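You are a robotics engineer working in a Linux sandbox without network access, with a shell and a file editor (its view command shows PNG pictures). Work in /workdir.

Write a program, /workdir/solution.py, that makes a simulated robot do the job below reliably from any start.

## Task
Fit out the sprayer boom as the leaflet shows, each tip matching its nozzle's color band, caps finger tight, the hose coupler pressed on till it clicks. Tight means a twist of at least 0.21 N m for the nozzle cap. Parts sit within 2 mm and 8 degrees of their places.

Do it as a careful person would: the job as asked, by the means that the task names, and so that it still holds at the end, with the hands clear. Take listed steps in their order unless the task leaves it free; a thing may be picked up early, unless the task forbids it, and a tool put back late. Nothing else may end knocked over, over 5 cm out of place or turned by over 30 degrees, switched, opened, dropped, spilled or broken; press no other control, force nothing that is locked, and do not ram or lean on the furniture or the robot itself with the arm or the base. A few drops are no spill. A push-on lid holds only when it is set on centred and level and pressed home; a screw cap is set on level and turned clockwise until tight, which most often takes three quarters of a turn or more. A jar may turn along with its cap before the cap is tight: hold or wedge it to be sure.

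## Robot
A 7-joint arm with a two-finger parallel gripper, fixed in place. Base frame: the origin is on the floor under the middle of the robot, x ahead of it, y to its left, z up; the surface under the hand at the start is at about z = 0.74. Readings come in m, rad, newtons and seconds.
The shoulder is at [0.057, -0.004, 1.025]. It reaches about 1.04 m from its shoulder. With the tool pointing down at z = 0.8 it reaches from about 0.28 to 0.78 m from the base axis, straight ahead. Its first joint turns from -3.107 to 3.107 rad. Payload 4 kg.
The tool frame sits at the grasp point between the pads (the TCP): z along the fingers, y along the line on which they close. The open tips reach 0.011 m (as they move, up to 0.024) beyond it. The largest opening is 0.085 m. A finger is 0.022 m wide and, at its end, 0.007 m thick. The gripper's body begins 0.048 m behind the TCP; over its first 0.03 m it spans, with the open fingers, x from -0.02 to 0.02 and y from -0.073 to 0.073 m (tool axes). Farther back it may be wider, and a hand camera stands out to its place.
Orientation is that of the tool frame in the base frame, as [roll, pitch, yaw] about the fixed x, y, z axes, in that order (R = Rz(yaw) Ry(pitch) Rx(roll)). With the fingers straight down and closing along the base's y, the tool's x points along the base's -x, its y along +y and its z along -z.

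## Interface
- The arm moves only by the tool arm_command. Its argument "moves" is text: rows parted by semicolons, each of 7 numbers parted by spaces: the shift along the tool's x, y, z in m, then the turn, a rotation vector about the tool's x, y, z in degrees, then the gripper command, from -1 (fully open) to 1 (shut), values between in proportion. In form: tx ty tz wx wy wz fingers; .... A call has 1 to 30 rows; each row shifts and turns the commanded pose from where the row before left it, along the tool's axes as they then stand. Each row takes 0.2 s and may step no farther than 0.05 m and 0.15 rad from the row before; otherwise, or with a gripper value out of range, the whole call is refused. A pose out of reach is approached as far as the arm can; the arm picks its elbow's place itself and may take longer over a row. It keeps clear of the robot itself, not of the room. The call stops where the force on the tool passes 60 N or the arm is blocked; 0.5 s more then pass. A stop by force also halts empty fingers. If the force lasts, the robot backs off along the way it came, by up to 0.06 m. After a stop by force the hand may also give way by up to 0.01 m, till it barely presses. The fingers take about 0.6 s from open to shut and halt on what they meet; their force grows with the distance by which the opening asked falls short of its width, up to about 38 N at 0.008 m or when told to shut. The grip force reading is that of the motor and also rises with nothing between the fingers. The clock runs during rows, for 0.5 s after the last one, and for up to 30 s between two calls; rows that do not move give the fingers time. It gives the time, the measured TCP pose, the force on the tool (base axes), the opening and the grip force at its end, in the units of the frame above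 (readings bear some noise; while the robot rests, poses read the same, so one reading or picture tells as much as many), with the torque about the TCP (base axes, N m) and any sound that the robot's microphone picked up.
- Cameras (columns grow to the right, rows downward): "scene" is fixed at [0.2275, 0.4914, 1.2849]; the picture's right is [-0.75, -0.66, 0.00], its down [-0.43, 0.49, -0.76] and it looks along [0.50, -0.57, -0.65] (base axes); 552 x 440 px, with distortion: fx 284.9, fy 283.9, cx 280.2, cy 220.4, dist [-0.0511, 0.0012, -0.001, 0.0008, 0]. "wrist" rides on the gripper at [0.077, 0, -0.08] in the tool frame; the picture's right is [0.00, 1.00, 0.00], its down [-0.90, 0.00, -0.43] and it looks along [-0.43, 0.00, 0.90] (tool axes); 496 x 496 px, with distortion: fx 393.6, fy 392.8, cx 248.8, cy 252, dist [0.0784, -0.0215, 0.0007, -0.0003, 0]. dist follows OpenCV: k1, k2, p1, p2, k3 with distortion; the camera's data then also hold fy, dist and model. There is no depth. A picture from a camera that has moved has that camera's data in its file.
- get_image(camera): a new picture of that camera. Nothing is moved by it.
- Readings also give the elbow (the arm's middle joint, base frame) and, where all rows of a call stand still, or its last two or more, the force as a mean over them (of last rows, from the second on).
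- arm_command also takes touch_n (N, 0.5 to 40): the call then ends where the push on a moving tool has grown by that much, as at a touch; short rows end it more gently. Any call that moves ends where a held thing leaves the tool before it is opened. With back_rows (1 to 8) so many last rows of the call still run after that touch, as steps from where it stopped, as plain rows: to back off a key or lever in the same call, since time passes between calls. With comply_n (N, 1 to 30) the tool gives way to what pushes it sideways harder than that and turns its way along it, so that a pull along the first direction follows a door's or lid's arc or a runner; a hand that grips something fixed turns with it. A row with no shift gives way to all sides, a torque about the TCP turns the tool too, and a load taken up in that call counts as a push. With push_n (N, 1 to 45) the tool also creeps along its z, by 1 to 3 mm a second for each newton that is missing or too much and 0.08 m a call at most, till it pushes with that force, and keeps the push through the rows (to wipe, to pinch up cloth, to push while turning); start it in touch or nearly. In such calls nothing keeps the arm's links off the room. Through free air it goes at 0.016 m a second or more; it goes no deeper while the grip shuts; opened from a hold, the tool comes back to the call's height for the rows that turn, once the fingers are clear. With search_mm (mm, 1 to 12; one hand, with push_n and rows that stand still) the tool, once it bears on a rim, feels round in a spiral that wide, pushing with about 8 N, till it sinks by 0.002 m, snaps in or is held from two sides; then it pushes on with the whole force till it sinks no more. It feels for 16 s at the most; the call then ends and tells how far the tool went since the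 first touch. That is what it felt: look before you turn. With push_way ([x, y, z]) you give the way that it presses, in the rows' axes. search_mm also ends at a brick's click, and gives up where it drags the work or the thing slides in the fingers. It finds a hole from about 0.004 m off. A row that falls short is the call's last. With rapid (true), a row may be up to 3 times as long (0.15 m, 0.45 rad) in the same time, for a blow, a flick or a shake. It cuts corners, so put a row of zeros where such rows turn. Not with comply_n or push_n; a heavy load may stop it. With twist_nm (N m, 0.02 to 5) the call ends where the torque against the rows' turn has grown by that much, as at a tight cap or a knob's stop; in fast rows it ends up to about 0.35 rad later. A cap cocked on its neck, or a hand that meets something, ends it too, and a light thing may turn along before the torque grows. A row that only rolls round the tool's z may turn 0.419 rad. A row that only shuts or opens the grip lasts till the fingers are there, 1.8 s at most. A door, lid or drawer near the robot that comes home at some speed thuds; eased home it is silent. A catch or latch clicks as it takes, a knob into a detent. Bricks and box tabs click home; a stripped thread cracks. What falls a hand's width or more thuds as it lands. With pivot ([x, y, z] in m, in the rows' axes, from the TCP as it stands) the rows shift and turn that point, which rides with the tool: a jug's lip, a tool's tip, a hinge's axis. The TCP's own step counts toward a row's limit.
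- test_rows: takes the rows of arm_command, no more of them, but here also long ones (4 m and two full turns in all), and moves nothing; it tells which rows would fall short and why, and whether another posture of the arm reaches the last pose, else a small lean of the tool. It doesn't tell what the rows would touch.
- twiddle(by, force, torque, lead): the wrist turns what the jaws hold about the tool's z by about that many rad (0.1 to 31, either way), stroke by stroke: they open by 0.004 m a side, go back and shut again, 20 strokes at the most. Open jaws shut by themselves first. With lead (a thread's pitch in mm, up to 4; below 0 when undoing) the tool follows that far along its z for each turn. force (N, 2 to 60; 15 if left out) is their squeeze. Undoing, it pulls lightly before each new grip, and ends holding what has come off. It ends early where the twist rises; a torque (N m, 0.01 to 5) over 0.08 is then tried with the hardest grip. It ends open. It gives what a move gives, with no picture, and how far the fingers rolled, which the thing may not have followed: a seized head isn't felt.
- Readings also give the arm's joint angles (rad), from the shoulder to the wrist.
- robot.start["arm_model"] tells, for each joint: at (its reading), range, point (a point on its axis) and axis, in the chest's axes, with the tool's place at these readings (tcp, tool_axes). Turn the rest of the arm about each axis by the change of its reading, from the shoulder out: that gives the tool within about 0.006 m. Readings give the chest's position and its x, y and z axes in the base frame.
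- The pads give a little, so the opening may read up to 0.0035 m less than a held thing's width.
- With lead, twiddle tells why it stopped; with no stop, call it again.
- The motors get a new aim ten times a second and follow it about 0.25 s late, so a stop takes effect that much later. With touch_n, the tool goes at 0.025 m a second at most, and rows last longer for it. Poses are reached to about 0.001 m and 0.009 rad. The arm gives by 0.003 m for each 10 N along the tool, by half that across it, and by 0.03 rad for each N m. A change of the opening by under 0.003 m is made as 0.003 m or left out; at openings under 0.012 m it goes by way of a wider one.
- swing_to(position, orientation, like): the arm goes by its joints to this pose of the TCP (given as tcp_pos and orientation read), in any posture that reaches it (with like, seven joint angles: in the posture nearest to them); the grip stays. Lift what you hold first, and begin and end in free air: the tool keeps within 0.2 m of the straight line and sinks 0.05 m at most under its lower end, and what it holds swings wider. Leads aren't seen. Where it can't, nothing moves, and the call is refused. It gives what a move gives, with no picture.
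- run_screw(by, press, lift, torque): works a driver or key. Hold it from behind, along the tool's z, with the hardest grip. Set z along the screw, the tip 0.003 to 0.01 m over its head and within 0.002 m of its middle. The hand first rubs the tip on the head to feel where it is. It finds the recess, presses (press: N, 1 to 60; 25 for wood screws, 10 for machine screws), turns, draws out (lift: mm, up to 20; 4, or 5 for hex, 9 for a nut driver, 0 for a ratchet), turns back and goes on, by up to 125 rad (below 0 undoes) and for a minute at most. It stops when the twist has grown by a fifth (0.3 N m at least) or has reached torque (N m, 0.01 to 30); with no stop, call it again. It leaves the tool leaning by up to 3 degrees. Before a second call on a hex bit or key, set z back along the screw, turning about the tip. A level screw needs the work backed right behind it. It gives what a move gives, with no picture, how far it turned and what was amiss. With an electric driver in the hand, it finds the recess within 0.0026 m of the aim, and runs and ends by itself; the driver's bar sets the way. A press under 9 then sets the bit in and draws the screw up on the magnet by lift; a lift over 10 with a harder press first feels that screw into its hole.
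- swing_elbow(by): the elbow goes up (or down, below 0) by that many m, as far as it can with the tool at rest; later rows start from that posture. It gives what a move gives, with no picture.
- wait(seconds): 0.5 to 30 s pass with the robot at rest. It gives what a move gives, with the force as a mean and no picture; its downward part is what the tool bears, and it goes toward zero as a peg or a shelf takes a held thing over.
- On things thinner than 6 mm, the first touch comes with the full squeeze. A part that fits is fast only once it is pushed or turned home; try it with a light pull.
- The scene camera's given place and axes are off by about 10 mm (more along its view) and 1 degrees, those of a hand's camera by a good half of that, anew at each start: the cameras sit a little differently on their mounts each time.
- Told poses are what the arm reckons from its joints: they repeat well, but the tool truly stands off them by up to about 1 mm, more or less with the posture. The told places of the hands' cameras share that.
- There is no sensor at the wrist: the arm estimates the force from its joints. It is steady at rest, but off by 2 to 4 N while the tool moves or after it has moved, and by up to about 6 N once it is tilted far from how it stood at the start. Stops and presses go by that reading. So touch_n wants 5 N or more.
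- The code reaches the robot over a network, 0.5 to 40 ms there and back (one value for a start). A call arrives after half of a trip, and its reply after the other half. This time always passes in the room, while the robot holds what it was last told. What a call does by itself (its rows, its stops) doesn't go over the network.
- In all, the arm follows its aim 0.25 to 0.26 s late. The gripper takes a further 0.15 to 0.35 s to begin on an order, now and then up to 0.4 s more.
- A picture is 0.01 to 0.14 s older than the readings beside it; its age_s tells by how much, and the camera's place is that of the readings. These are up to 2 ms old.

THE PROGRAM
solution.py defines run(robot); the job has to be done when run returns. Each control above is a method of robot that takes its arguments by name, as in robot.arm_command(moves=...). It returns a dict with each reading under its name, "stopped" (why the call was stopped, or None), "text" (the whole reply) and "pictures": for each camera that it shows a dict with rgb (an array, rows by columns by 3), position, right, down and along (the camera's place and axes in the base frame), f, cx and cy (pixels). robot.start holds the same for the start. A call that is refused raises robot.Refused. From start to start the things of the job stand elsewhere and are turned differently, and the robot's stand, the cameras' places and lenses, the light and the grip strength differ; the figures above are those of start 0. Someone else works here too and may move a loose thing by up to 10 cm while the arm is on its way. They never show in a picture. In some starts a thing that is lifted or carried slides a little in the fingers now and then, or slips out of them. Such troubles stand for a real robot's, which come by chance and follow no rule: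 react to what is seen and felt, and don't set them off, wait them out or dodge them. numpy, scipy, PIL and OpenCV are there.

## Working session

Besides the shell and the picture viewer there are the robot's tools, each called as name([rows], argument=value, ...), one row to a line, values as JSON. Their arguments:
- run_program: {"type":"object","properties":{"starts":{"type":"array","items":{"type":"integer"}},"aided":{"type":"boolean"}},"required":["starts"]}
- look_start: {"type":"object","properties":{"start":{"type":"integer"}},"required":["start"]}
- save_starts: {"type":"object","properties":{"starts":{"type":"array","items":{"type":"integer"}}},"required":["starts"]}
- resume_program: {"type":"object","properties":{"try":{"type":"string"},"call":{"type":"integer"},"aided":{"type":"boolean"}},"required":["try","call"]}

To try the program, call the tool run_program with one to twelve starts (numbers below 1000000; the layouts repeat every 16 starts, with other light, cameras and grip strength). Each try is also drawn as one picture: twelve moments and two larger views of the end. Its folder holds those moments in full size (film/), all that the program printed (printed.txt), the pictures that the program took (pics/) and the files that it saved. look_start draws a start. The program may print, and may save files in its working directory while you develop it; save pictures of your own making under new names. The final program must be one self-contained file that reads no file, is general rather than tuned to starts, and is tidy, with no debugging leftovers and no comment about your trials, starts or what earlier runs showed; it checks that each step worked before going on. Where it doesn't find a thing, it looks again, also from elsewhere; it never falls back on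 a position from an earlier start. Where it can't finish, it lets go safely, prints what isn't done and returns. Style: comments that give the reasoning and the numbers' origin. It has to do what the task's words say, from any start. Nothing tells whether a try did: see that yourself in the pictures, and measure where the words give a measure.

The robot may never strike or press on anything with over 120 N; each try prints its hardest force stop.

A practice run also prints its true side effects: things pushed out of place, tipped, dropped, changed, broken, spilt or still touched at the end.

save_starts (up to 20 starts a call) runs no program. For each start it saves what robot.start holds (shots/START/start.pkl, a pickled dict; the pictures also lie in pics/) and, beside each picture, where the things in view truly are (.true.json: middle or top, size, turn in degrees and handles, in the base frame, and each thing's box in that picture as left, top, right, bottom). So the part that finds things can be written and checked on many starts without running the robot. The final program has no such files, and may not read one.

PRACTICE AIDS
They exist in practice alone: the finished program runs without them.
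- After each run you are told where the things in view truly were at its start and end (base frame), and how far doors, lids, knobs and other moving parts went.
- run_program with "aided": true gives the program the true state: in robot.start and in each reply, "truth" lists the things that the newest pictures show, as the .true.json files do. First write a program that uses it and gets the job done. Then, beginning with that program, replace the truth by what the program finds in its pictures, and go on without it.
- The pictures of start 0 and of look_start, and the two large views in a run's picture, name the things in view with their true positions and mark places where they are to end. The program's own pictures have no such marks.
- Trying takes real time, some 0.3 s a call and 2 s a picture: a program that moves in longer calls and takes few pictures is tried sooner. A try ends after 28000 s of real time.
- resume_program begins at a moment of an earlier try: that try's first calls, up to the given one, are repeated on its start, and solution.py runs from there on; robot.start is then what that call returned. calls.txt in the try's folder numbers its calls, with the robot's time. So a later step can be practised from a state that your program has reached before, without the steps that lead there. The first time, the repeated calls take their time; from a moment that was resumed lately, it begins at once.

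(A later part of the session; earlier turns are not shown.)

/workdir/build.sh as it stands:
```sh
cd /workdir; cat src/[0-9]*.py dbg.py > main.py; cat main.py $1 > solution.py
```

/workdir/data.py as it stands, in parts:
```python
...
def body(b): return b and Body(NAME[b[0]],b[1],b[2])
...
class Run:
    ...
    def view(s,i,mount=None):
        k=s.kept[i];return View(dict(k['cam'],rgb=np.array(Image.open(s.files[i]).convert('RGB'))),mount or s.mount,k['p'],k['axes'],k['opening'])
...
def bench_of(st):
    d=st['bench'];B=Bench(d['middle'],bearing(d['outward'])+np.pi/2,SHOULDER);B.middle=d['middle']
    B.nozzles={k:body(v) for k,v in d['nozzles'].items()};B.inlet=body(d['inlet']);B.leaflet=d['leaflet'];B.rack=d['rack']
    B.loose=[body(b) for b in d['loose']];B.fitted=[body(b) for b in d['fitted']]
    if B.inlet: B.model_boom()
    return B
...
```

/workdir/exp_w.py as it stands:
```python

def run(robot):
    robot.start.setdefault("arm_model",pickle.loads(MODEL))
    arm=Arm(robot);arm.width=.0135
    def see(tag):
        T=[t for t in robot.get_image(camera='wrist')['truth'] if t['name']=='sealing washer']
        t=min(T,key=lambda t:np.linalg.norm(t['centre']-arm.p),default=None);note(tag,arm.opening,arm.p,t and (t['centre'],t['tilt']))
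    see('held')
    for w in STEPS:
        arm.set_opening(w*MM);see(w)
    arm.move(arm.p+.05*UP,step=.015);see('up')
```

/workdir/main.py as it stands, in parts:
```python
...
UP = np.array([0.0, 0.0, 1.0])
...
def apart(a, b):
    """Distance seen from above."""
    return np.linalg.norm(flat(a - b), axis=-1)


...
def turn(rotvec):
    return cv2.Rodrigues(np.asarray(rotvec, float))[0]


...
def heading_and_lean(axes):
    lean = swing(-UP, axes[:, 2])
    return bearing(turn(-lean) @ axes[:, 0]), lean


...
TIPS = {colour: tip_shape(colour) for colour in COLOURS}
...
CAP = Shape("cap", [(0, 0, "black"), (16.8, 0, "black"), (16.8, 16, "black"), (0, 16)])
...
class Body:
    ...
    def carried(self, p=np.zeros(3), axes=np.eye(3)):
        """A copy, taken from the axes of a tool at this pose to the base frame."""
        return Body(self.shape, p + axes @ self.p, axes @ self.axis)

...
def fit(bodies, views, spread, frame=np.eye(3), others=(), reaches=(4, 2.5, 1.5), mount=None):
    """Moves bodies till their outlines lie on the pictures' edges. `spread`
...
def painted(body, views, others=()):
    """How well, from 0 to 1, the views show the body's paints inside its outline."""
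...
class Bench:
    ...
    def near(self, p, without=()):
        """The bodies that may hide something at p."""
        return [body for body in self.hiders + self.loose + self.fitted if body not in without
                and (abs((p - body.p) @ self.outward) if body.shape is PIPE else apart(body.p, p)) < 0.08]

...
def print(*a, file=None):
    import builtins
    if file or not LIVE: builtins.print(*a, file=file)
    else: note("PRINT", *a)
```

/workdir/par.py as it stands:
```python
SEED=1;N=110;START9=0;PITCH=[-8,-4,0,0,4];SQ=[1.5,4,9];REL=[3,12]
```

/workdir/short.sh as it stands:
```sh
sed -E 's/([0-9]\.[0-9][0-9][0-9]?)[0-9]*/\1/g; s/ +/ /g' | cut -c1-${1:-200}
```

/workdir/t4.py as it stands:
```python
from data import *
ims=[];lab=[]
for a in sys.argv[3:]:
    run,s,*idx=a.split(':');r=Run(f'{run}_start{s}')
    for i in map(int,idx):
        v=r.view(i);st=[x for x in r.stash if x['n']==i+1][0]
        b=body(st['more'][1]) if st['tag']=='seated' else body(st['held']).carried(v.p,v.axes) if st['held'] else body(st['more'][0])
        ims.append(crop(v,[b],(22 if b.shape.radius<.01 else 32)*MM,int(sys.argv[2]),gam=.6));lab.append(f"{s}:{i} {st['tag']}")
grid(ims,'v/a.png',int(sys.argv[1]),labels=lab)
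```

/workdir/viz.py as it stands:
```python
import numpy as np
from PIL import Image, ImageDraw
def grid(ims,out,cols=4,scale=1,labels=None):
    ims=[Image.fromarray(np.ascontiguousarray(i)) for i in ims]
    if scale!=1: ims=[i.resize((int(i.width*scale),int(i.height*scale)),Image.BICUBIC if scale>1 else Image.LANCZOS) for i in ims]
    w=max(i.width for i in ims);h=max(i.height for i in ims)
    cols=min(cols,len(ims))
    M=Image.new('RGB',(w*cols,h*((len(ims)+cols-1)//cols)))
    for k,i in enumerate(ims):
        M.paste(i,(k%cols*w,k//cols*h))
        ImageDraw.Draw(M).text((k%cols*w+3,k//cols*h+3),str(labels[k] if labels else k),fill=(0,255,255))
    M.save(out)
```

```bash
cd /workdir && d=$(ls -td runs/* | head -1); echo $d; wc -l $d/log.txt; cat > t8.py <<'E'
import sys,re,numpy as np,collections
D=collections.defaultdict(list)
for l in open(sys.argv[1]):
    if 'settle' in l: continue
    if 'STOP' in l: print(l[:70]);continue
    x=[float(a) for a in re.findall(r'-?\d+\.?\d*',l)];D[x[1],x[2],x[0]].append(f"{x[7]:.0f}"+(f",{x[8]:.0f}" if abs(x[8])>2 else '')+(f"(y{x[5]:.0f})" if abs(x[7])>3 else ''))
for k in sorted(D): print(k,' '.join(D[k]))
E
python t8.py $d/log.txt
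```

```text
runs/023_start0
135 runs/023_start0/log.txt
  STOP stopped in row 2: the force on the tool passed its limit at 60 
  STOP stopped in row 3: the held thing left the tool; the commanded p
  STOP stopped in row 2: the held thing left the tool; the commanded p
  STOP stopped in row 2: the force on the tool passed its limit at 60 
  STOP stopped in row 2: the force on the tool passed its limit at 60 
  STOP stopped in row 2: the held thing left the tool; the commanded p
  STOP stopped in row 3: the held thing left the tool; the commanded p
  STOP stopped in row 2: the force on the tool passed its limit at 60 
(1.5, 3.0, -8.0) -0
(1.5, 3.0, 0.0) 1 0 0 0 0
(1.5, 3.0, 4.0) -0 0 0 0
(1.5, 12.0, -8.0) -0
(1.5, 12.0, -4.0) -0 -0
(1.5, 12.0, 0.0) 0 0 -1
(4.0, 3.0, -8.0) -0 -0 -0
(4.0, 3.0, -4.0) -0
(4.0, 3.0, 0.0) 0 0 0
(4.0, 3.0, 4.0) 0 1
(4.0, 12.0, -8.0) -0 0
(4.0, 12.0, -4.0) -0 -0
(4.0, 12.0, 0.0) -0 0 0 0 0 1 0
(4.0, 12.0, 4.0) 0
(9.0, 3.0, -8.0) -0 0 -0 0 0 0
(9.0, 3.0, -4.0) 0
(9.0, 3.0, 0.0) 0 0 0
(9.0, 3.0, 4.0) 0
(9.0, 12.0, -8.0) -0 0 0
(9.0, 12.0, -4.0) -0 -0 0
(9.0, 12.0, 0.0) -1 0 0 0 0
(9.0, 12.0, 4.0) 0 0 0 0
```

```bash
cd /workdir && sed -i "s/    see('held')/    arm.move(arm.p+RISE*UP);see('held')/" exp_w.py; echo "RISE=.04;STEPS=[16.6,19.7]" > par.py; sh build.sh "model.py par.py exp_w.py"; python t4.py 5 280 020:5:29:30:31:32:33 020:5:64:65:66:67:68
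```

```text
(no output)
```

resume_program(try="020_start5", call=82, aided=true)

```text
start 5: the program ran to its end; ended at 160 s after 8 calls; force stops 0; side effects: sb seal0 on the floor; picture: runs/024_start5/film.png
truly, at the start (base frame, m): nozzle strainer middle [0.627, 0.032, 0.756], turned -167.0 degrees; sealing washer middle [0.566, 0.215, 0.769], turned -92.0 degrees; red spray tip middle [0.524, -0.247, 0.748], turned -144.0 degrees; nozzle strainer middle [0.481, 0.289, 0.756], turned 90.0 degrees; sealing washer middle [0.565, 0.175, 0.769], turned -92.0 degrees; yellow spray tip middle [0.625, 0.096, 0.748], turned 45.0 degrees; nozzle strainer middle [0.444, 0.196, 0.756], turned 19.0 degrees; sealing washer middle [0.563, 0.135, 0.769], turned -92.0 degrees; blue spray tip middle [0.455, 0.124, 0.748], turned -82.0 degrees; nozzle cap middle [0.47, -0.093, 0.748], turned -145.0 degrees; nozzle cap middle [0.636, 0.182, 0.748], turned 141.0 degrees; nozzle cap middle [0.602, -0.201, 0.748], turned 79.0 degrees; hose coupler middle [0.552, 0.007, 0.755], turned -136.0 degrees; nozzle rack middle [0.567, 0.235, 0.756], turned -92.0 degrees
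truly, at the end (base frame, m): nozzle strainer middle [0.69, 0.24, 0.806], turned -133.0 degrees; red spray tip middle [0.524, -0.247, 0.748], turned -144.0 degrees; nozzle strainer middle [0.481, 0.289, 0.756], turned 90.0 degrees; sealing washer middle [0.565, 0.175, 0.769], turned -92.0 degrees; yellow spray tip middle [0.625, 0.096, 0.748], turned 45.0 degrees; nozzle strainer middle [0.444, 0.196, 0.756], turned 19.0 degrees; sealing washer middle [0.563, 0.135, 0.769], turned -92.0 degrees; blue spray tip middle [0.455, 0.124, 0.748], turned -82.0 degrees; nozzle cap middle [0.47, -0.093, 0.748], turned -145.0 degrees; nozzle cap middle [0.636, 0.182, 0.748], turned 141.0 degrees; nozzle cap middle [0.602, -0.201, 0.748], turned 79.0 degrees; hose coupler middle [0.552, 0.007, 0.755], turned -136.0 degrees; nozzle rack middle [0.567, 0.235, 0.756], turned -92.0 degrees; leaflet middle [0.926, 0.062, 0.873], turned -79.0 degrees
```

```bash
cd /workdir && d=$(ls -td runs/* | head -1); echo $d; cat $d/log.txt | cut -c1-150
```

```text
runs/024_start5
held 0.017 [0.6878 0.2396 0.8923] ([0.69, 0.24, 0.871], 2)
16.600 0.016 [0.6878 0.2397 0.8922] ([0.565, 0.175, 0.769], 0)
19.700 0.019 [0.6878 0.2396 0.8922] ([0.565, 0.175, 0.769], 0)
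up 0.019 [0.6877 0.239  0.9416] ([0.565, 0.175, 0.769], 0)
```

View /workdir/v/a.png

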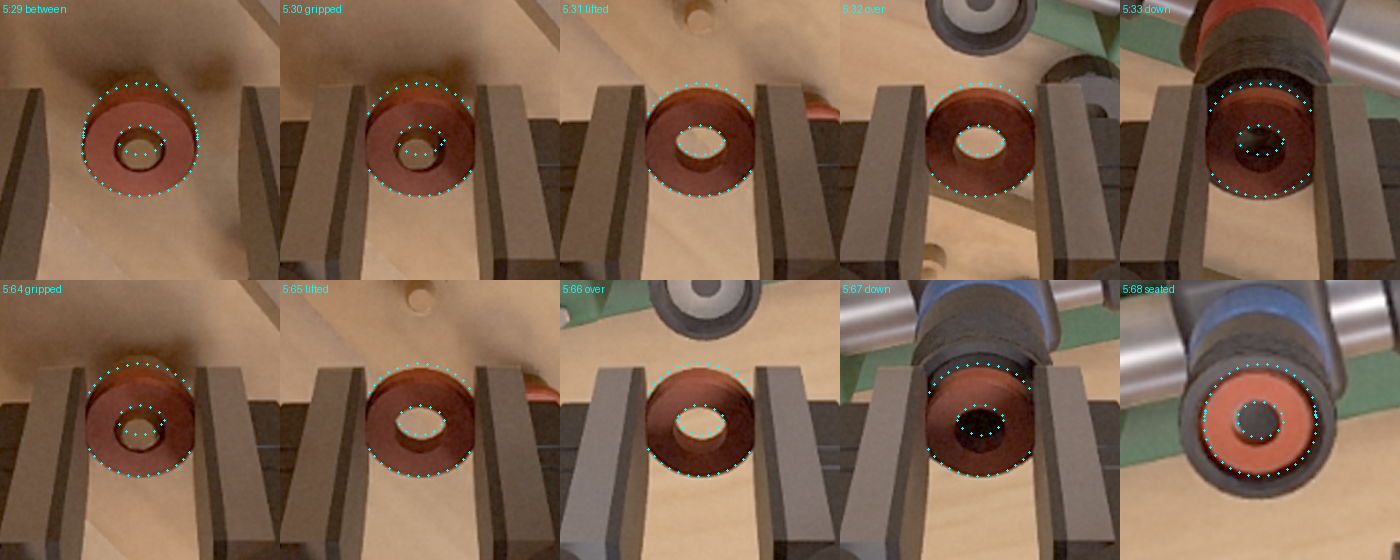

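```bash
cd /workdir && sed -n '68,78p' runs/020_start5/calls.txt | tr '\n' ';'; echo "RISE=0;STEPS=[16.6,19.7]" > par.py; sh build.sh "model.py par.py exp_w.py"
```

```text
68 133.9 s get_image;69 137.3 s arm_command;70 138.8 s arm_command;71 140.4 s arm_command;72 140.4 s get_image;73 141.8 s arm_command;74 141.8 s get_image;75 143.6 s arm_command;76 143.6 s get_image;77 146.3 s arm_command;78 146.4 s get_image;
```

resume_program(try="020_start5", call=75, aided=true)

```text
start 5: the program ran to its end; ended at 149 s after 8 calls; force stops 0; side effects: none; picture: runs/025_start5/film.png
truly, at the start (base frame, m): nozzle strainer middle [0.627, 0.032, 0.756], turned -167.0 degrees; sealing washer middle [0.566, 0.215, 0.769], turned -92.0 degrees; red spray tip middle [0.524, -0.247, 0.748], turned -144.0 degrees; nozzle strainer middle [0.481, 0.289, 0.756], turned 90.0 degrees; sealing washer middle [0.565, 0.175, 0.769], turned -92.0 degrees; yellow spray tip middle [0.625, 0.096, 0.748], turned 45.0 degrees; nozzle strainer middle [0.444, 0.196, 0.756], turned 19.0 degrees; sealing washer middle [0.563, 0.135, 0.769], turned -92.0 degrees; blue spray tip middle [0.455, 0.124, 0.748], turned -82.0 degrees; nozzle cap middle [0.47, -0.093, 0.748], turned -145.0 degrees; nozzle cap middle [0.636, 0.182, 0.748], turned 141.0 degrees; nozzle cap middle [0.602, -0.201, 0.748], turned 79.0 degrees; hose coupler middle [0.552, 0.007, 0.755], turned -136.0 degrees; nozzle rack middle [0.567, 0.235, 0.756], turned -92.0 degrees
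truly, at the end (base frame, m): nozzle strainer middle [0.69, 0.24, 0.806], turned -159.0 degrees; sealing washer middle [0.567, 0.215, 0.769], turned -82.0 degrees; red spray tip middle [0.524, -0.247, 0.748], turned -144.0 degrees; nozzle strainer middle [0.481, 0.289, 0.756], turned 90.0 degrees; sealing washer middle [0.565, 0.175, 0.769], turned -92.0 degrees; yellow spray tip middle [0.625, 0.096, 0.748], turned 45.0 degrees; nozzle strainer middle [0.444, 0.196, 0.756], turned 19.0 degrees; sealing washer middle [0.563, 0.135, 0.769], turned -92.0 degrees; blue spray tip middle [0.455, 0.124, 0.748], turned -82.0 degrees; nozzle cap middle [0.47, -0.093, 0.748], turned -145.0 degrees; nozzle cap middle [0.636, 0.182, 0.748], turned 141.0 degrees; nozzle cap middle [0.602, -0.201, 0.748], turned 79.0 degrees; hose coupler middle [0.552, 0.007, 0.755], turned -136.0 degrees; nozzle rack middle [0.567, 0.235, 0.756], turned -92.0 degrees; leaflet middle [0.926, 0.062, 0.873], turned -79.0 degrees
```

```bash
cd /workdir && d=$(ls -td runs/* | head -1); echo $d; cat $d/log.txt | cut -c1-150
```

```text
runs/025_start5
held 0.017 [0.5653 0.2129 0.8408] ([0.567, 0.214, 0.82], 2)
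16.600 0.016 [0.5653 0.2129 0.8408] ([0.567, 0.215, 0.769], 0)
19.700 0.019 [0.5653 0.2129 0.8408] ([0.567, 0.215, 0.769], 0)
up 0.019 [0.565  0.2126 0.8902] ([0.567, 0.215, 0.769], 0)
```

```bash
cd /workdir && sh build.sh; cat > t9.py <<'E'
from data import *
import collections
def go(name):
    r=Run(name);o=[]
    for st in r.stash:
        if st['tag'] not in ('between','over','seated'): continue
        i=st['n']-1;v=r.view(i);B=bench_of(st)
        if st['tag']=='seated':
            seat,b=map(body,st['more']);others=[seat]+[f for f in B.fitted if apart(f.p,seat.p)<.01];others=[x for x in others if b.shape is not CAP or x.shape in TIPS.values()]
            t=b.carried();q=fit([t],[v],[1,1,0,0,0,0],frame=turn(UP*heading_and_lean(v.axes)[0]),others=others)
        else:
            b=body(st['held']).carried(v.p,v.axes) if st['held'] else body(st['more'][0]);others=[] if st['held'] else [x for x in B.near(b.p) if apart(x.p,b.p)>.003]
            t=b.carried();q=fit([t],[v],[1,1,0,0,0,0],frame=v.axes,others=others)
        d=(t.p-b.p)@v.axes*1e3
        o.append((st['tag'],b.shape.name.split()[-1],f"{name[9:]}:{i}",q,painted(t,[v],others),d[0],d[1]))
    return o
if __name__=='__main__':
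    from multiprocessing import Pool
    D=collections.defaultdict(list)
    for o in Pool(2).imap(go,sys.argv[1:]):
        for x in o: D[x[:2]].append(x[2:])
    for k in sorted(D):
        A=np.array([x[1:] for x in D[k]]);print(*k,len(A),'q',np.percentile(A[:,0],[5,50]),'paint',np.percentile(A[:,1],[5,50]),'dx',np.percentile(A[:,2],[5,50,95]),'dy',np.percentile(A[:,3],[5,95]))
        print('     ',' | '.join(f"{n} {q:.2f} {p:.2f} {x:.1f} {y:.1f}" for n,q,p,x,y in D[k] if q<.5 or p<.5 and k[1]!='strainer' or np.hypot(x,y)>.9)[:420])
E
OMP_NUM_THREADS=1 python t9.py 018_start{0,2} 020_start{1,3,4,5,6,7,8,9}; grep -v "^find\|PRINT" runs/020_start1/log.txt | grep -A3 "^strainer" | sed 's/stopped in.*got stopped//' | sh short.sh 260| tail -22
```

```text
between cap 29 q [0.41 0.56] paint [1. 1.] dx [-0.63 -0.18  0.28] dy [-0.25  0.23]
      2:40 0.49 1.00 -0.6 0.1 | 4:43 0.42 1.00 0.1 0.0 | 5:97 0.41 1.00 -0.0 -0.0 | 7:43 0.40 1.00 -0.5 -0.1 | 7:91 0.43 1.00 -0.3 -0.2 | 7:97 0.45 1.00 -0.6 0.1 | 8:43 0.46 1.00 0.1 0.3 | 8:91 0.46 1.00 0.2 0.1 | 9:43 0.45 1.00 0.0 -0.1 | 9:91 0.47 1.00 -0.5 0.0
between coupler 14 q [0.41 0.71] paint [1. 1.] dx [-0.79 -0.17  0.13] dy [-0.17  0.17]
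      5:103 0.45 0.99 -1.3 -0.1 | 8:103 0.33 1.00 -0.3 0.1
between strainer 30 q [0.81 0.91] paint [0.11 0.89] dx [-0.48 -0.11  0.24] dy [-0.26  0.26]
      
between tip 30 q [0.71 0.95] paint [1. 1.] dx [-0.51 -0.21  0.11] dy [-0.3   0.36]
      0:33 0.49 0.86 -0.2 -0.0
between washer 30 q [0.53 0.65] paint [0.92 1.  ] dx [-0.36 -0.01  0.36] dy [-0.15  0.26]
      2:60 0.46 0.91 0.2 0.2
over cap 29 q [0.21 0.58] paint [1. 1.] dx [-0.92 -0.19  0.68] dy [-0.19  0.36]
      0:97 0.64 0.82 0.8 0.5 | 3:46 0.56 1.00 -1.1 0.2 | 5:100 0.69 1.00 0.9 0.0 | 7:46 0.03 1.00 0.5 1.0 | 8:100 0.44 1.00 -0.2 0.1 | 9:46 0.06 1.00 -1.0 -0.8
over coupler 9 q [0.42 0.65] paint [0.52 1.  ] dx [-0.94 -0.13  0.26] dy [-0.16  0.19]
      3:114 0.41 1.00 -0.5 0.1 | 5:106 0.51 0.48 -0.9 -0.1 | 8:106 0.42 0.59 0.2 -0.1 | 9:110 0.71 1.00 -0.9 -0.1
over strainer 30 q [0.78 0.89] paint [0.   0.26] dx [-0.51 -0.16  0.41] dy [-0.21  0.21]
      0:49 0.60 0.17 1.2 0.7
over tip 30 q [0.48 0.91] paint [1. 1.] dx [-0.77 -0.26  0.1 ] dy [-0.13  0.05]
      2:77 0.48 1.00 -0.4 -0.1 | 7:80 0.45 1.00 -0.5 -0.1 | 8:39 0.48 1.00 0.1 -0.2 | 9:39 1.00 1.00 -1.4 0.0
over washer 30 q [0.53 0.74] paint [0.56 1.  ] dx [-0.87 -0.49  0.05] dy [-0.25  0.14]
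      5:73 0.89 1.00 -0.9 -0.1 | 6:32 0.82 0.40 -0.2 -0.2 | 7:73 0.58 1.00 -1.0 -0.4 | 8:66 0.49 1.00 -0.7 0.0
seated cap 28 q [0.41 0.63] paint [0.97 1.  ] dx [-0.4   0.15  0.51] dy [-0.37  0.22]
      0:44 0.48 1.00 -0.1 0.0 | 1:47 0.46 1.00 0.4 0.0 | 3:47 0.27 1.00 0.0 -0.3 | 5:101 0.45 0.96 -0.4 -0.1 | 6:95 0.49 1.00 -0.0 -0.0 | 8:101 0.40 1.00 -0.8 -0.4
seated coupler 5 q [0.65 0.72] paint [0.51 1.  ] dx [-1.55 -0.85 -0.08] dy [-0.21  0.2 ]
      0:108 0.76 1.00 -0.9 -0.1 | 7:136 0.67 1.00 -1.7 0.3 | 8:107 0.74 0.39 -0.0 -0.2
seated strainer 30 q [1. 1.] paint [1. 1.] dx [-0.89 -0.23  0.4 ] dy [-0.72  0.48]
      0:51 1.00 1.00 -1.0 0.3 | 1:27 1.00 1.00 -0.2 -0.9 | 5:54 1.00 1.00 -0.9 -0.2 | 9:61 0.97 1.00 -0.9 -0.5
seated tip 30 q [0.57 0.91] paint [1. 1.] dx [-1.03 -0.49  0.23] dy [-0.48  0.51]
      0:38 0.80 1.00 -0.9 0.2 | 1:41 0.49 1.00 -0.5 1.3 | 1:97 1.00 1.00 -0.9 0.3 | 4:89 0.83 1.00 -0.9 -0.2 | 5:41 0.68 1.00 1.6 0.1 | 5:82 0.96 1.00 -0.9 0.3 | 6:82 0.94 1.00 -1.0 0.1 | 7:89 0.38 1.00 -1.2 0.7 | 9:41 0.81 1.00 -1.1 0.0
seated washer 30 q [0.   0.76] paint [0. 1.] dx [-0.51  0.06  0.42] dy [-0.39  0.48]
      2:65 0.00 0.00 0.0 0.0 | 1:34 0.00 0.00 0.0 0.0 | 3:34 0.65 1.00 -0.9 0.2 | 5:34 0.00 0.00 0.0 0.0 | 7:75 0.09 0.47 -0.4 -0.7
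strainer -> red nozzle cost 1.592 pitch -20 off 0.005 [ 0.495 -0.493 0.739] 0.000 0.015 lift 14.862
 relocate 21 strainer 0.984 [-0.422 0.043 0. ]
 settle 1 [0.122 0.126 0.522]
 opening 17.200 18.300 [ 0.167 -0.187 -0.495 ]
--
strainer -> blue nozzle cost 0.333 pitch -5 off 0.000 [ 0.333 -0.627 0.739] 0.000 0.000 lift 11.965
 relocate 48 strainer 0.886 [0.256 0.220 0. ]
 settle 2 [ 0.129 -0.038 0.593]
 opening 17.200 17.700 [ 0.176 -0.151 -0.580]
--
strainer -> yellow nozzle cost 4.833 pitch -15 off 0.007 [ 0.224 -0.671 0.747] 3.009 0.000 lift 13.312
 relocate 55 strainer 0.966 [-0.069 0.011 0. ]
 STOP stopped in row 12: the force on the tool changed by as much as was asked; the commanded pose now lies on the row's line, as far along as the tool got stopped in row 12: the force on the tool changed by as much as was asked; the commanded pose now lies on
TROUBLE the strainer cannot be reached
strainer -> yellow nozzle cost 4.833 pitch -15 off 0.007 [ 0.224 -0.671 0.747] 3.009 0.000 lift 13.312
 relocate 59 strainer 0.982 [-0.136 0.236 0. ]
 STOP stopped in row 12: the force on the tool changed by as much as was asked; the commanded pose now lies on the row's line, as far along as the tool got stopped in row 12: the force on the tool changed by as much as was asked; the commanded pose now lies on
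TROUBLE the strainer cannot be reached
strainer -> yellow nozzle cost 4.833 pitch -15 off 0.007 [ 0.224 -0.671 0.747] 3.009 0.000 lift 13.312
 relocate 63 strainer 0.983 [-0.310 0.216 0. ]
 settle 6 [-0.218 -0.473 -0.348]
 opening 16.800 17.500 [0.385 0.396 0.462]
```

```bash
cd /workdir && ls && wc -l src/*.py dbg.py && cat build.sh && cat src/10_base.py src/20_arm.py
```

```text
ba.py
ba2.py
build.sh
data.py
dbg.py
exp_m1.py
exp_m2.py
exp_m3.py
exp_m4.py
exp_r.py
exp_s.py
exp_survey.py
exp_w.py
exp_w2.py
explore_lib.py
fcal.py
geo.py
main.py
model.py
mont.py
par.py
pics
pics.py
runs
short.sh
shots
solution.py
src
start0
t1.py
t2.py
t3.py
t4.py
t5.py
t6.py
t7.py
t8.py
t9.py
v
viz.py
   94 src/10_base.py
  151 src/20_arm.py
  151 src/30_view.py
  128 src/35_solids.py
  122 src/37_fit.py
   32 src/40_calib.py
  278 src/50_bench.py
  184 src/60_plan.py
  308 src/70_job.py
   30 dbg.py
 1478 total
cd /workdir; cat src/[0-9]*.py dbg.py > main.py; cat main.py $1 > solution.py
import contextlib
import functools
import itertools
import weakref

import cv2
import numpy as np
from scipy import ndimage
from scipy.optimize import least_squares
from scipy.spatial.transform import Rotation

MM = 1e-3
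DEG = np.pi / 180
UP = np.array([0.0, 0.0, 1.0])
TABLE_Z = 0.74            # as given; refined from the pictures of the boom
MAX_OPENING = 85 * MM


class Trouble(Exception):
    """A step that could not be done."""


# ---------------------------------------------------------------- geometry

def unit(v):
    return v / np.maximum(np.linalg.norm(v, axis=-1, keepdims=True), 1e-12)


def flat(v):
    return np.asarray(v, float) * [1, 1, 0]


def at_height(p, z):
    return np.array([p[0], p[1], z])


def apart(a, b):
    """Distance seen from above."""
    return np.linalg.norm(flat(a - b), axis=-1)


def direction(angle):
    return np.array([np.cos(angle), np.sin(angle), 0.0])


def bearing(v):
    return np.arctan2(v[1], v[0])


def wrap(angle, lowest=-np.pi):
    return (angle - lowest) % (2 * np.pi) + lowest


def ramp(value, zero, one):
    return np.clip((value - zero) / (one - zero), 0, 1)


def turn(rotvec):
    return cv2.Rodrigues(np.asarray(rotvec, float))[0]


def rotvec(matrix):
    return Rotation.from_matrix(matrix).as_rotvec()


def angle_between(a, b):
    return np.arctan2(np.linalg.norm(np.cross(a, b)), a @ b)


def swing(a, b):
    """The shortest turn (rotation vector) from direction a to direction b."""
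    return unit(np.cross(a, b)) * angle_between(a, b)


def hand_axes(heading, lean=(0, 0, 0)):
    """Fingers down with the camera on the side `heading`, then turned by `lean`."""
    return turn(lean) @ turn(UP * heading) @ np.diag([1.0, -1.0, -1.0])


def pitched(heading, pitch):
    """Hand axes turned about the closing line; a positive pitch lowers the camera."""
    return hand_axes(heading, pitch * direction(heading + np.pi / 2))


def heading_and_lean(axes):
    lean = swing(-UP, axes[:, 2])
    return bearing(turn(-lean) @ axes[:, 0]), lean


def fingertip_reach(opening):
    """How far the tips stand beyond the TCP. Each finger swings on a 57.5 mm
    link, which gives the stated 11 mm when open and 24 mm when shut."""
    return np.sqrt((57.5 * MM) ** 2 - (opening / 2 - 5.7 * MM) ** 2) - 33.1 * MM


# --------------------------------------------------------------------- arm

TOUCH = 8                 # N; the force reading wanders by up to 6 N in free air


class Arm:
    """Moves to absolute poses. Rows are steps from the commanded pose, which
    no reading tells, so it is kept here as aim_p and aim_axes."""

    # The last joint ends where the camera faces the robot, so headings are
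    # counted from "camera outward" and never turned across that side.
    LOWEST_ROLL = -160 * DEG
    LEAST_STRETCH, MOST_STRETCH = 0.36, 0.975       # just inside the elbow's range

    def __init__(self, robot):
        self.robot = robot
        model = robot.start["arm_model"]
        joints = np.array(model["point"])
        self.shoulder = np.array(robot.start["chest position"]) + at_height(joints[0], joints[1, 2])
        self.upper_arm = np.linalg.norm(joints[3] - joints[1])
        self.forearm = np.linalg.norm(joints[5] - joints[3])
        self.hand = np.linalg.norm(model["tcp"] - joints[5])
        self.width = MAX_OPENING
        self._note(robot.start)
        self.aim_here()

    def _note(self, reading):
        self.reading = reading
        self.p = np.array(reading["tcp_pos"])
        self.axes = Rotation.from_euler("xyz", reading["orientation"]).as_matrix()
        self.opening = reading["opening"]
        self.force = np.array(reading.get("mean force", reading["contact_force"]))

    def aim_here(self):
        """Counts the next rows from the measured pose: a stop resets the commanded
        pose, and over many calls it drifts."""
        self.aim_p, self.aim_axes = self.p, self.axes

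    def azimuth(self, p):
        return bearing(p - self.shoulder)

    def roll(self, p, heading):
        return wrap(heading - self.azimuth(p), self.LOWEST_ROLL)

    def stretch(self, p, axes):
        """Shoulder-to-wrist distance as a share of the straight arm's."""
        wrist = p - self.hand * axes[:, 2]
        return np.linalg.norm(wrist - self.shoulder) / (self.upper_arm + self.forearm)

    def ease(self, p, axes):
        """How far a pose is from the arm's limits, with the elbow on top: under 0
        is too near, 1 is easy. The wrist bends by 117 degrees at most, and the
        joints beside it end at 175 degrees."""
        to_wrist = p - self.hand * axes[:, 2] - self.shoulder
        span = np.linalg.norm(to_wrist)
        side = unit(np.cross(UP, to_wrist))
        cosine = (self.forearm ** 2 + span ** 2 - self.upper_arm ** 2) / (2 * self.forearm * span)
        forearm = turn(side * np.arccos(np.clip(cosine, -1, 1))) @ to_wrist / span
        # Where the wrist is nearly straight, the elbow takes up a sideways lean.
        hinge, bend = np.cross(forearm, axes[:, 2]) + 0.3 * side, angle_between(forearm, axes[:, 2]) / DEG
        roll = max(angle_between(hinge, -axes[:, 1]), abs(self.roll(p, heading_and_lean(axes)[0]))) / DEG
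        stretch = self.stretch(p, axes)
        return min(1, (self.MOST_STRETCH - stretch) / 0.04, (stretch - self.LEAST_STRETCH) / 0.04, (112 - bend) / 10,
                   (75 - angle_between(hinge, side) / DEG) / 20, (155 - roll) / 20)

    def within_reach(self, p, axes):
        """The pose, leaning outward or inward as little as the arm's length asks."""
        about = np.cross(direction(self.azimuth(p)), UP)
        for _ in range(45):
            stretch = self.stretch(p, axes)
            if self.LEAST_STRETCH <= stretch <= self.MOST_STRETCH:
                break
            axes = turn(about * DEG * np.sign(stretch - self.LEAST_STRETCH)) @ axes
        return p, axes

    def follow(self, poses, **options):
        """Runs through the poses, in rows short enough to be taken. Returns
        whether all of them were run."""
        rows = []
        p, axes = self.aim_p, self.aim_axes
        for next_p, next_axes in poses:
            shift, spin = next_p - p, rotvec(axes.T @ next_axes)
            count = int(max(np.linalg.norm(shift) / 0.048, np.linalg.norm(spin) / 0.145)) + 1
            for _ in range(count):
                numbers = [*axes.T @ shift / count, *spin / count / DEG, 1 - 2 * self.width / MAX_OPENING]
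                p, axes = p + shift / count, axes @ turn(spin / count)
                rows.append((" ".join(f"{number:.6f}" for number in numbers), p, axes))
        for first in range(0, len(rows), 30):
            batch = rows[first:first + 30]
            self._note(self.robot.arm_command(moves="; ".join(row[0] for row in batch), **options))
            _, self.aim_p, self.aim_axes = batch[-1]
            if self.reading["stopped"] or "out of reach" in self.reading["text"]:
                note("  STOP", self.reading["stopped"], self.reading["text"].split("]]")[-1].replace("\n", " ")[:150], self.p, self.force, self.reading["joint angles"])
                self.aim_here()
                return False
        return True

    def line(self, start, end, step=35 * MM, turn_step=0.12):
        """Poses along a straight line, turning the way that the wrist allows."""
        (p0, axes0), (p1, axes1) = start, end
        heading0, lean0 = heading_and_lean(axes0)
        heading1, lean1 = heading_and_lean(axes1)
        spin = (self.roll(p1, heading1) - self.roll(p0, heading0)
                + wrap(self.azimuth(p1) - self.azimuth(p0)))
        count = int(max(np.linalg.norm(p1 - p0) / step,
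                        (abs(spin) + np.linalg.norm(lean1 - lean0)) / turn_step)) + 1
        return [(p0 + s * (p1 - p0), hand_axes(heading0 + s * spin, lean0 + s * (lean1 - lean0)))
                for s in np.arange(1, count + 1) / count]

    def move(self, p, axes=None, step=35 * MM, **options):
        end = (p, self.aim_axes if axes is None else axes)
        poses = self.line((self.aim_p, self.aim_axes), end, step)
        # The extra row lets the arm come to rest before a picture is taken.
        return self.follow(poses + [end], **options)

    def feel_to(self, p, axes=None):
        """Moves gently, ending at a touch. Returns whether the way was free."""
        return self.move(p, axes, step=5 * MM, touch_n=TOUCH)

    def settle(self, p, axes, point, tolerance=0.5 * MM):
        """Comes down to a pose so that a point of the tool stands at its place.
        Friction in the joints swallows small corrections and scatters each
        landing by 0.25 mm, so it lands anew, corrected by half the error, till
        one is near enough. Returns whether the way was free."""
        aim = p
        for count in range(12):
            lift = 0 if count else 4 * MM
            way = [(aim + height * UP, axes) for height in (4 * MM, 4 * MM, (4 * MM + lift) / 2, lift, lift)]
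            if not self.follow(self.line((self.aim_p, self.aim_axes), way[0], 5 * MM) + way[1:], touch_n=TOUCH):
                return False
            error = p + lift * UP + axes @ point - self.p - self.axes @ point
            if count and np.linalg.norm(error * [1, 1, 0.7]) < tolerance + count * 0.03 * MM:
                break
            aim = aim + error * (0.5 if count else 1)
        note("   settle", count, error / MM)
        return True

    def set_opening(self, width):
        self.width = width
        self.follow([(self.aim_p, self.aim_axes)] * 2)

    def elbow_up(self, p, heading):
        """Swings to a plumb pose in the posture with the elbow on top."""
        like = [self.azimuth(p), 0.3, 0.0, 1.5, 0.0, 1.3, self.roll(p, heading)]
        axes = hand_axes(heading)
        self._note(self.robot.swing_to(
            position=p.tolist(), orientation=Rotation.from_matrix(axes).as_euler("xyz").tolist(),
            like=[float(q) for q in like]))
        self.aim_here()
```

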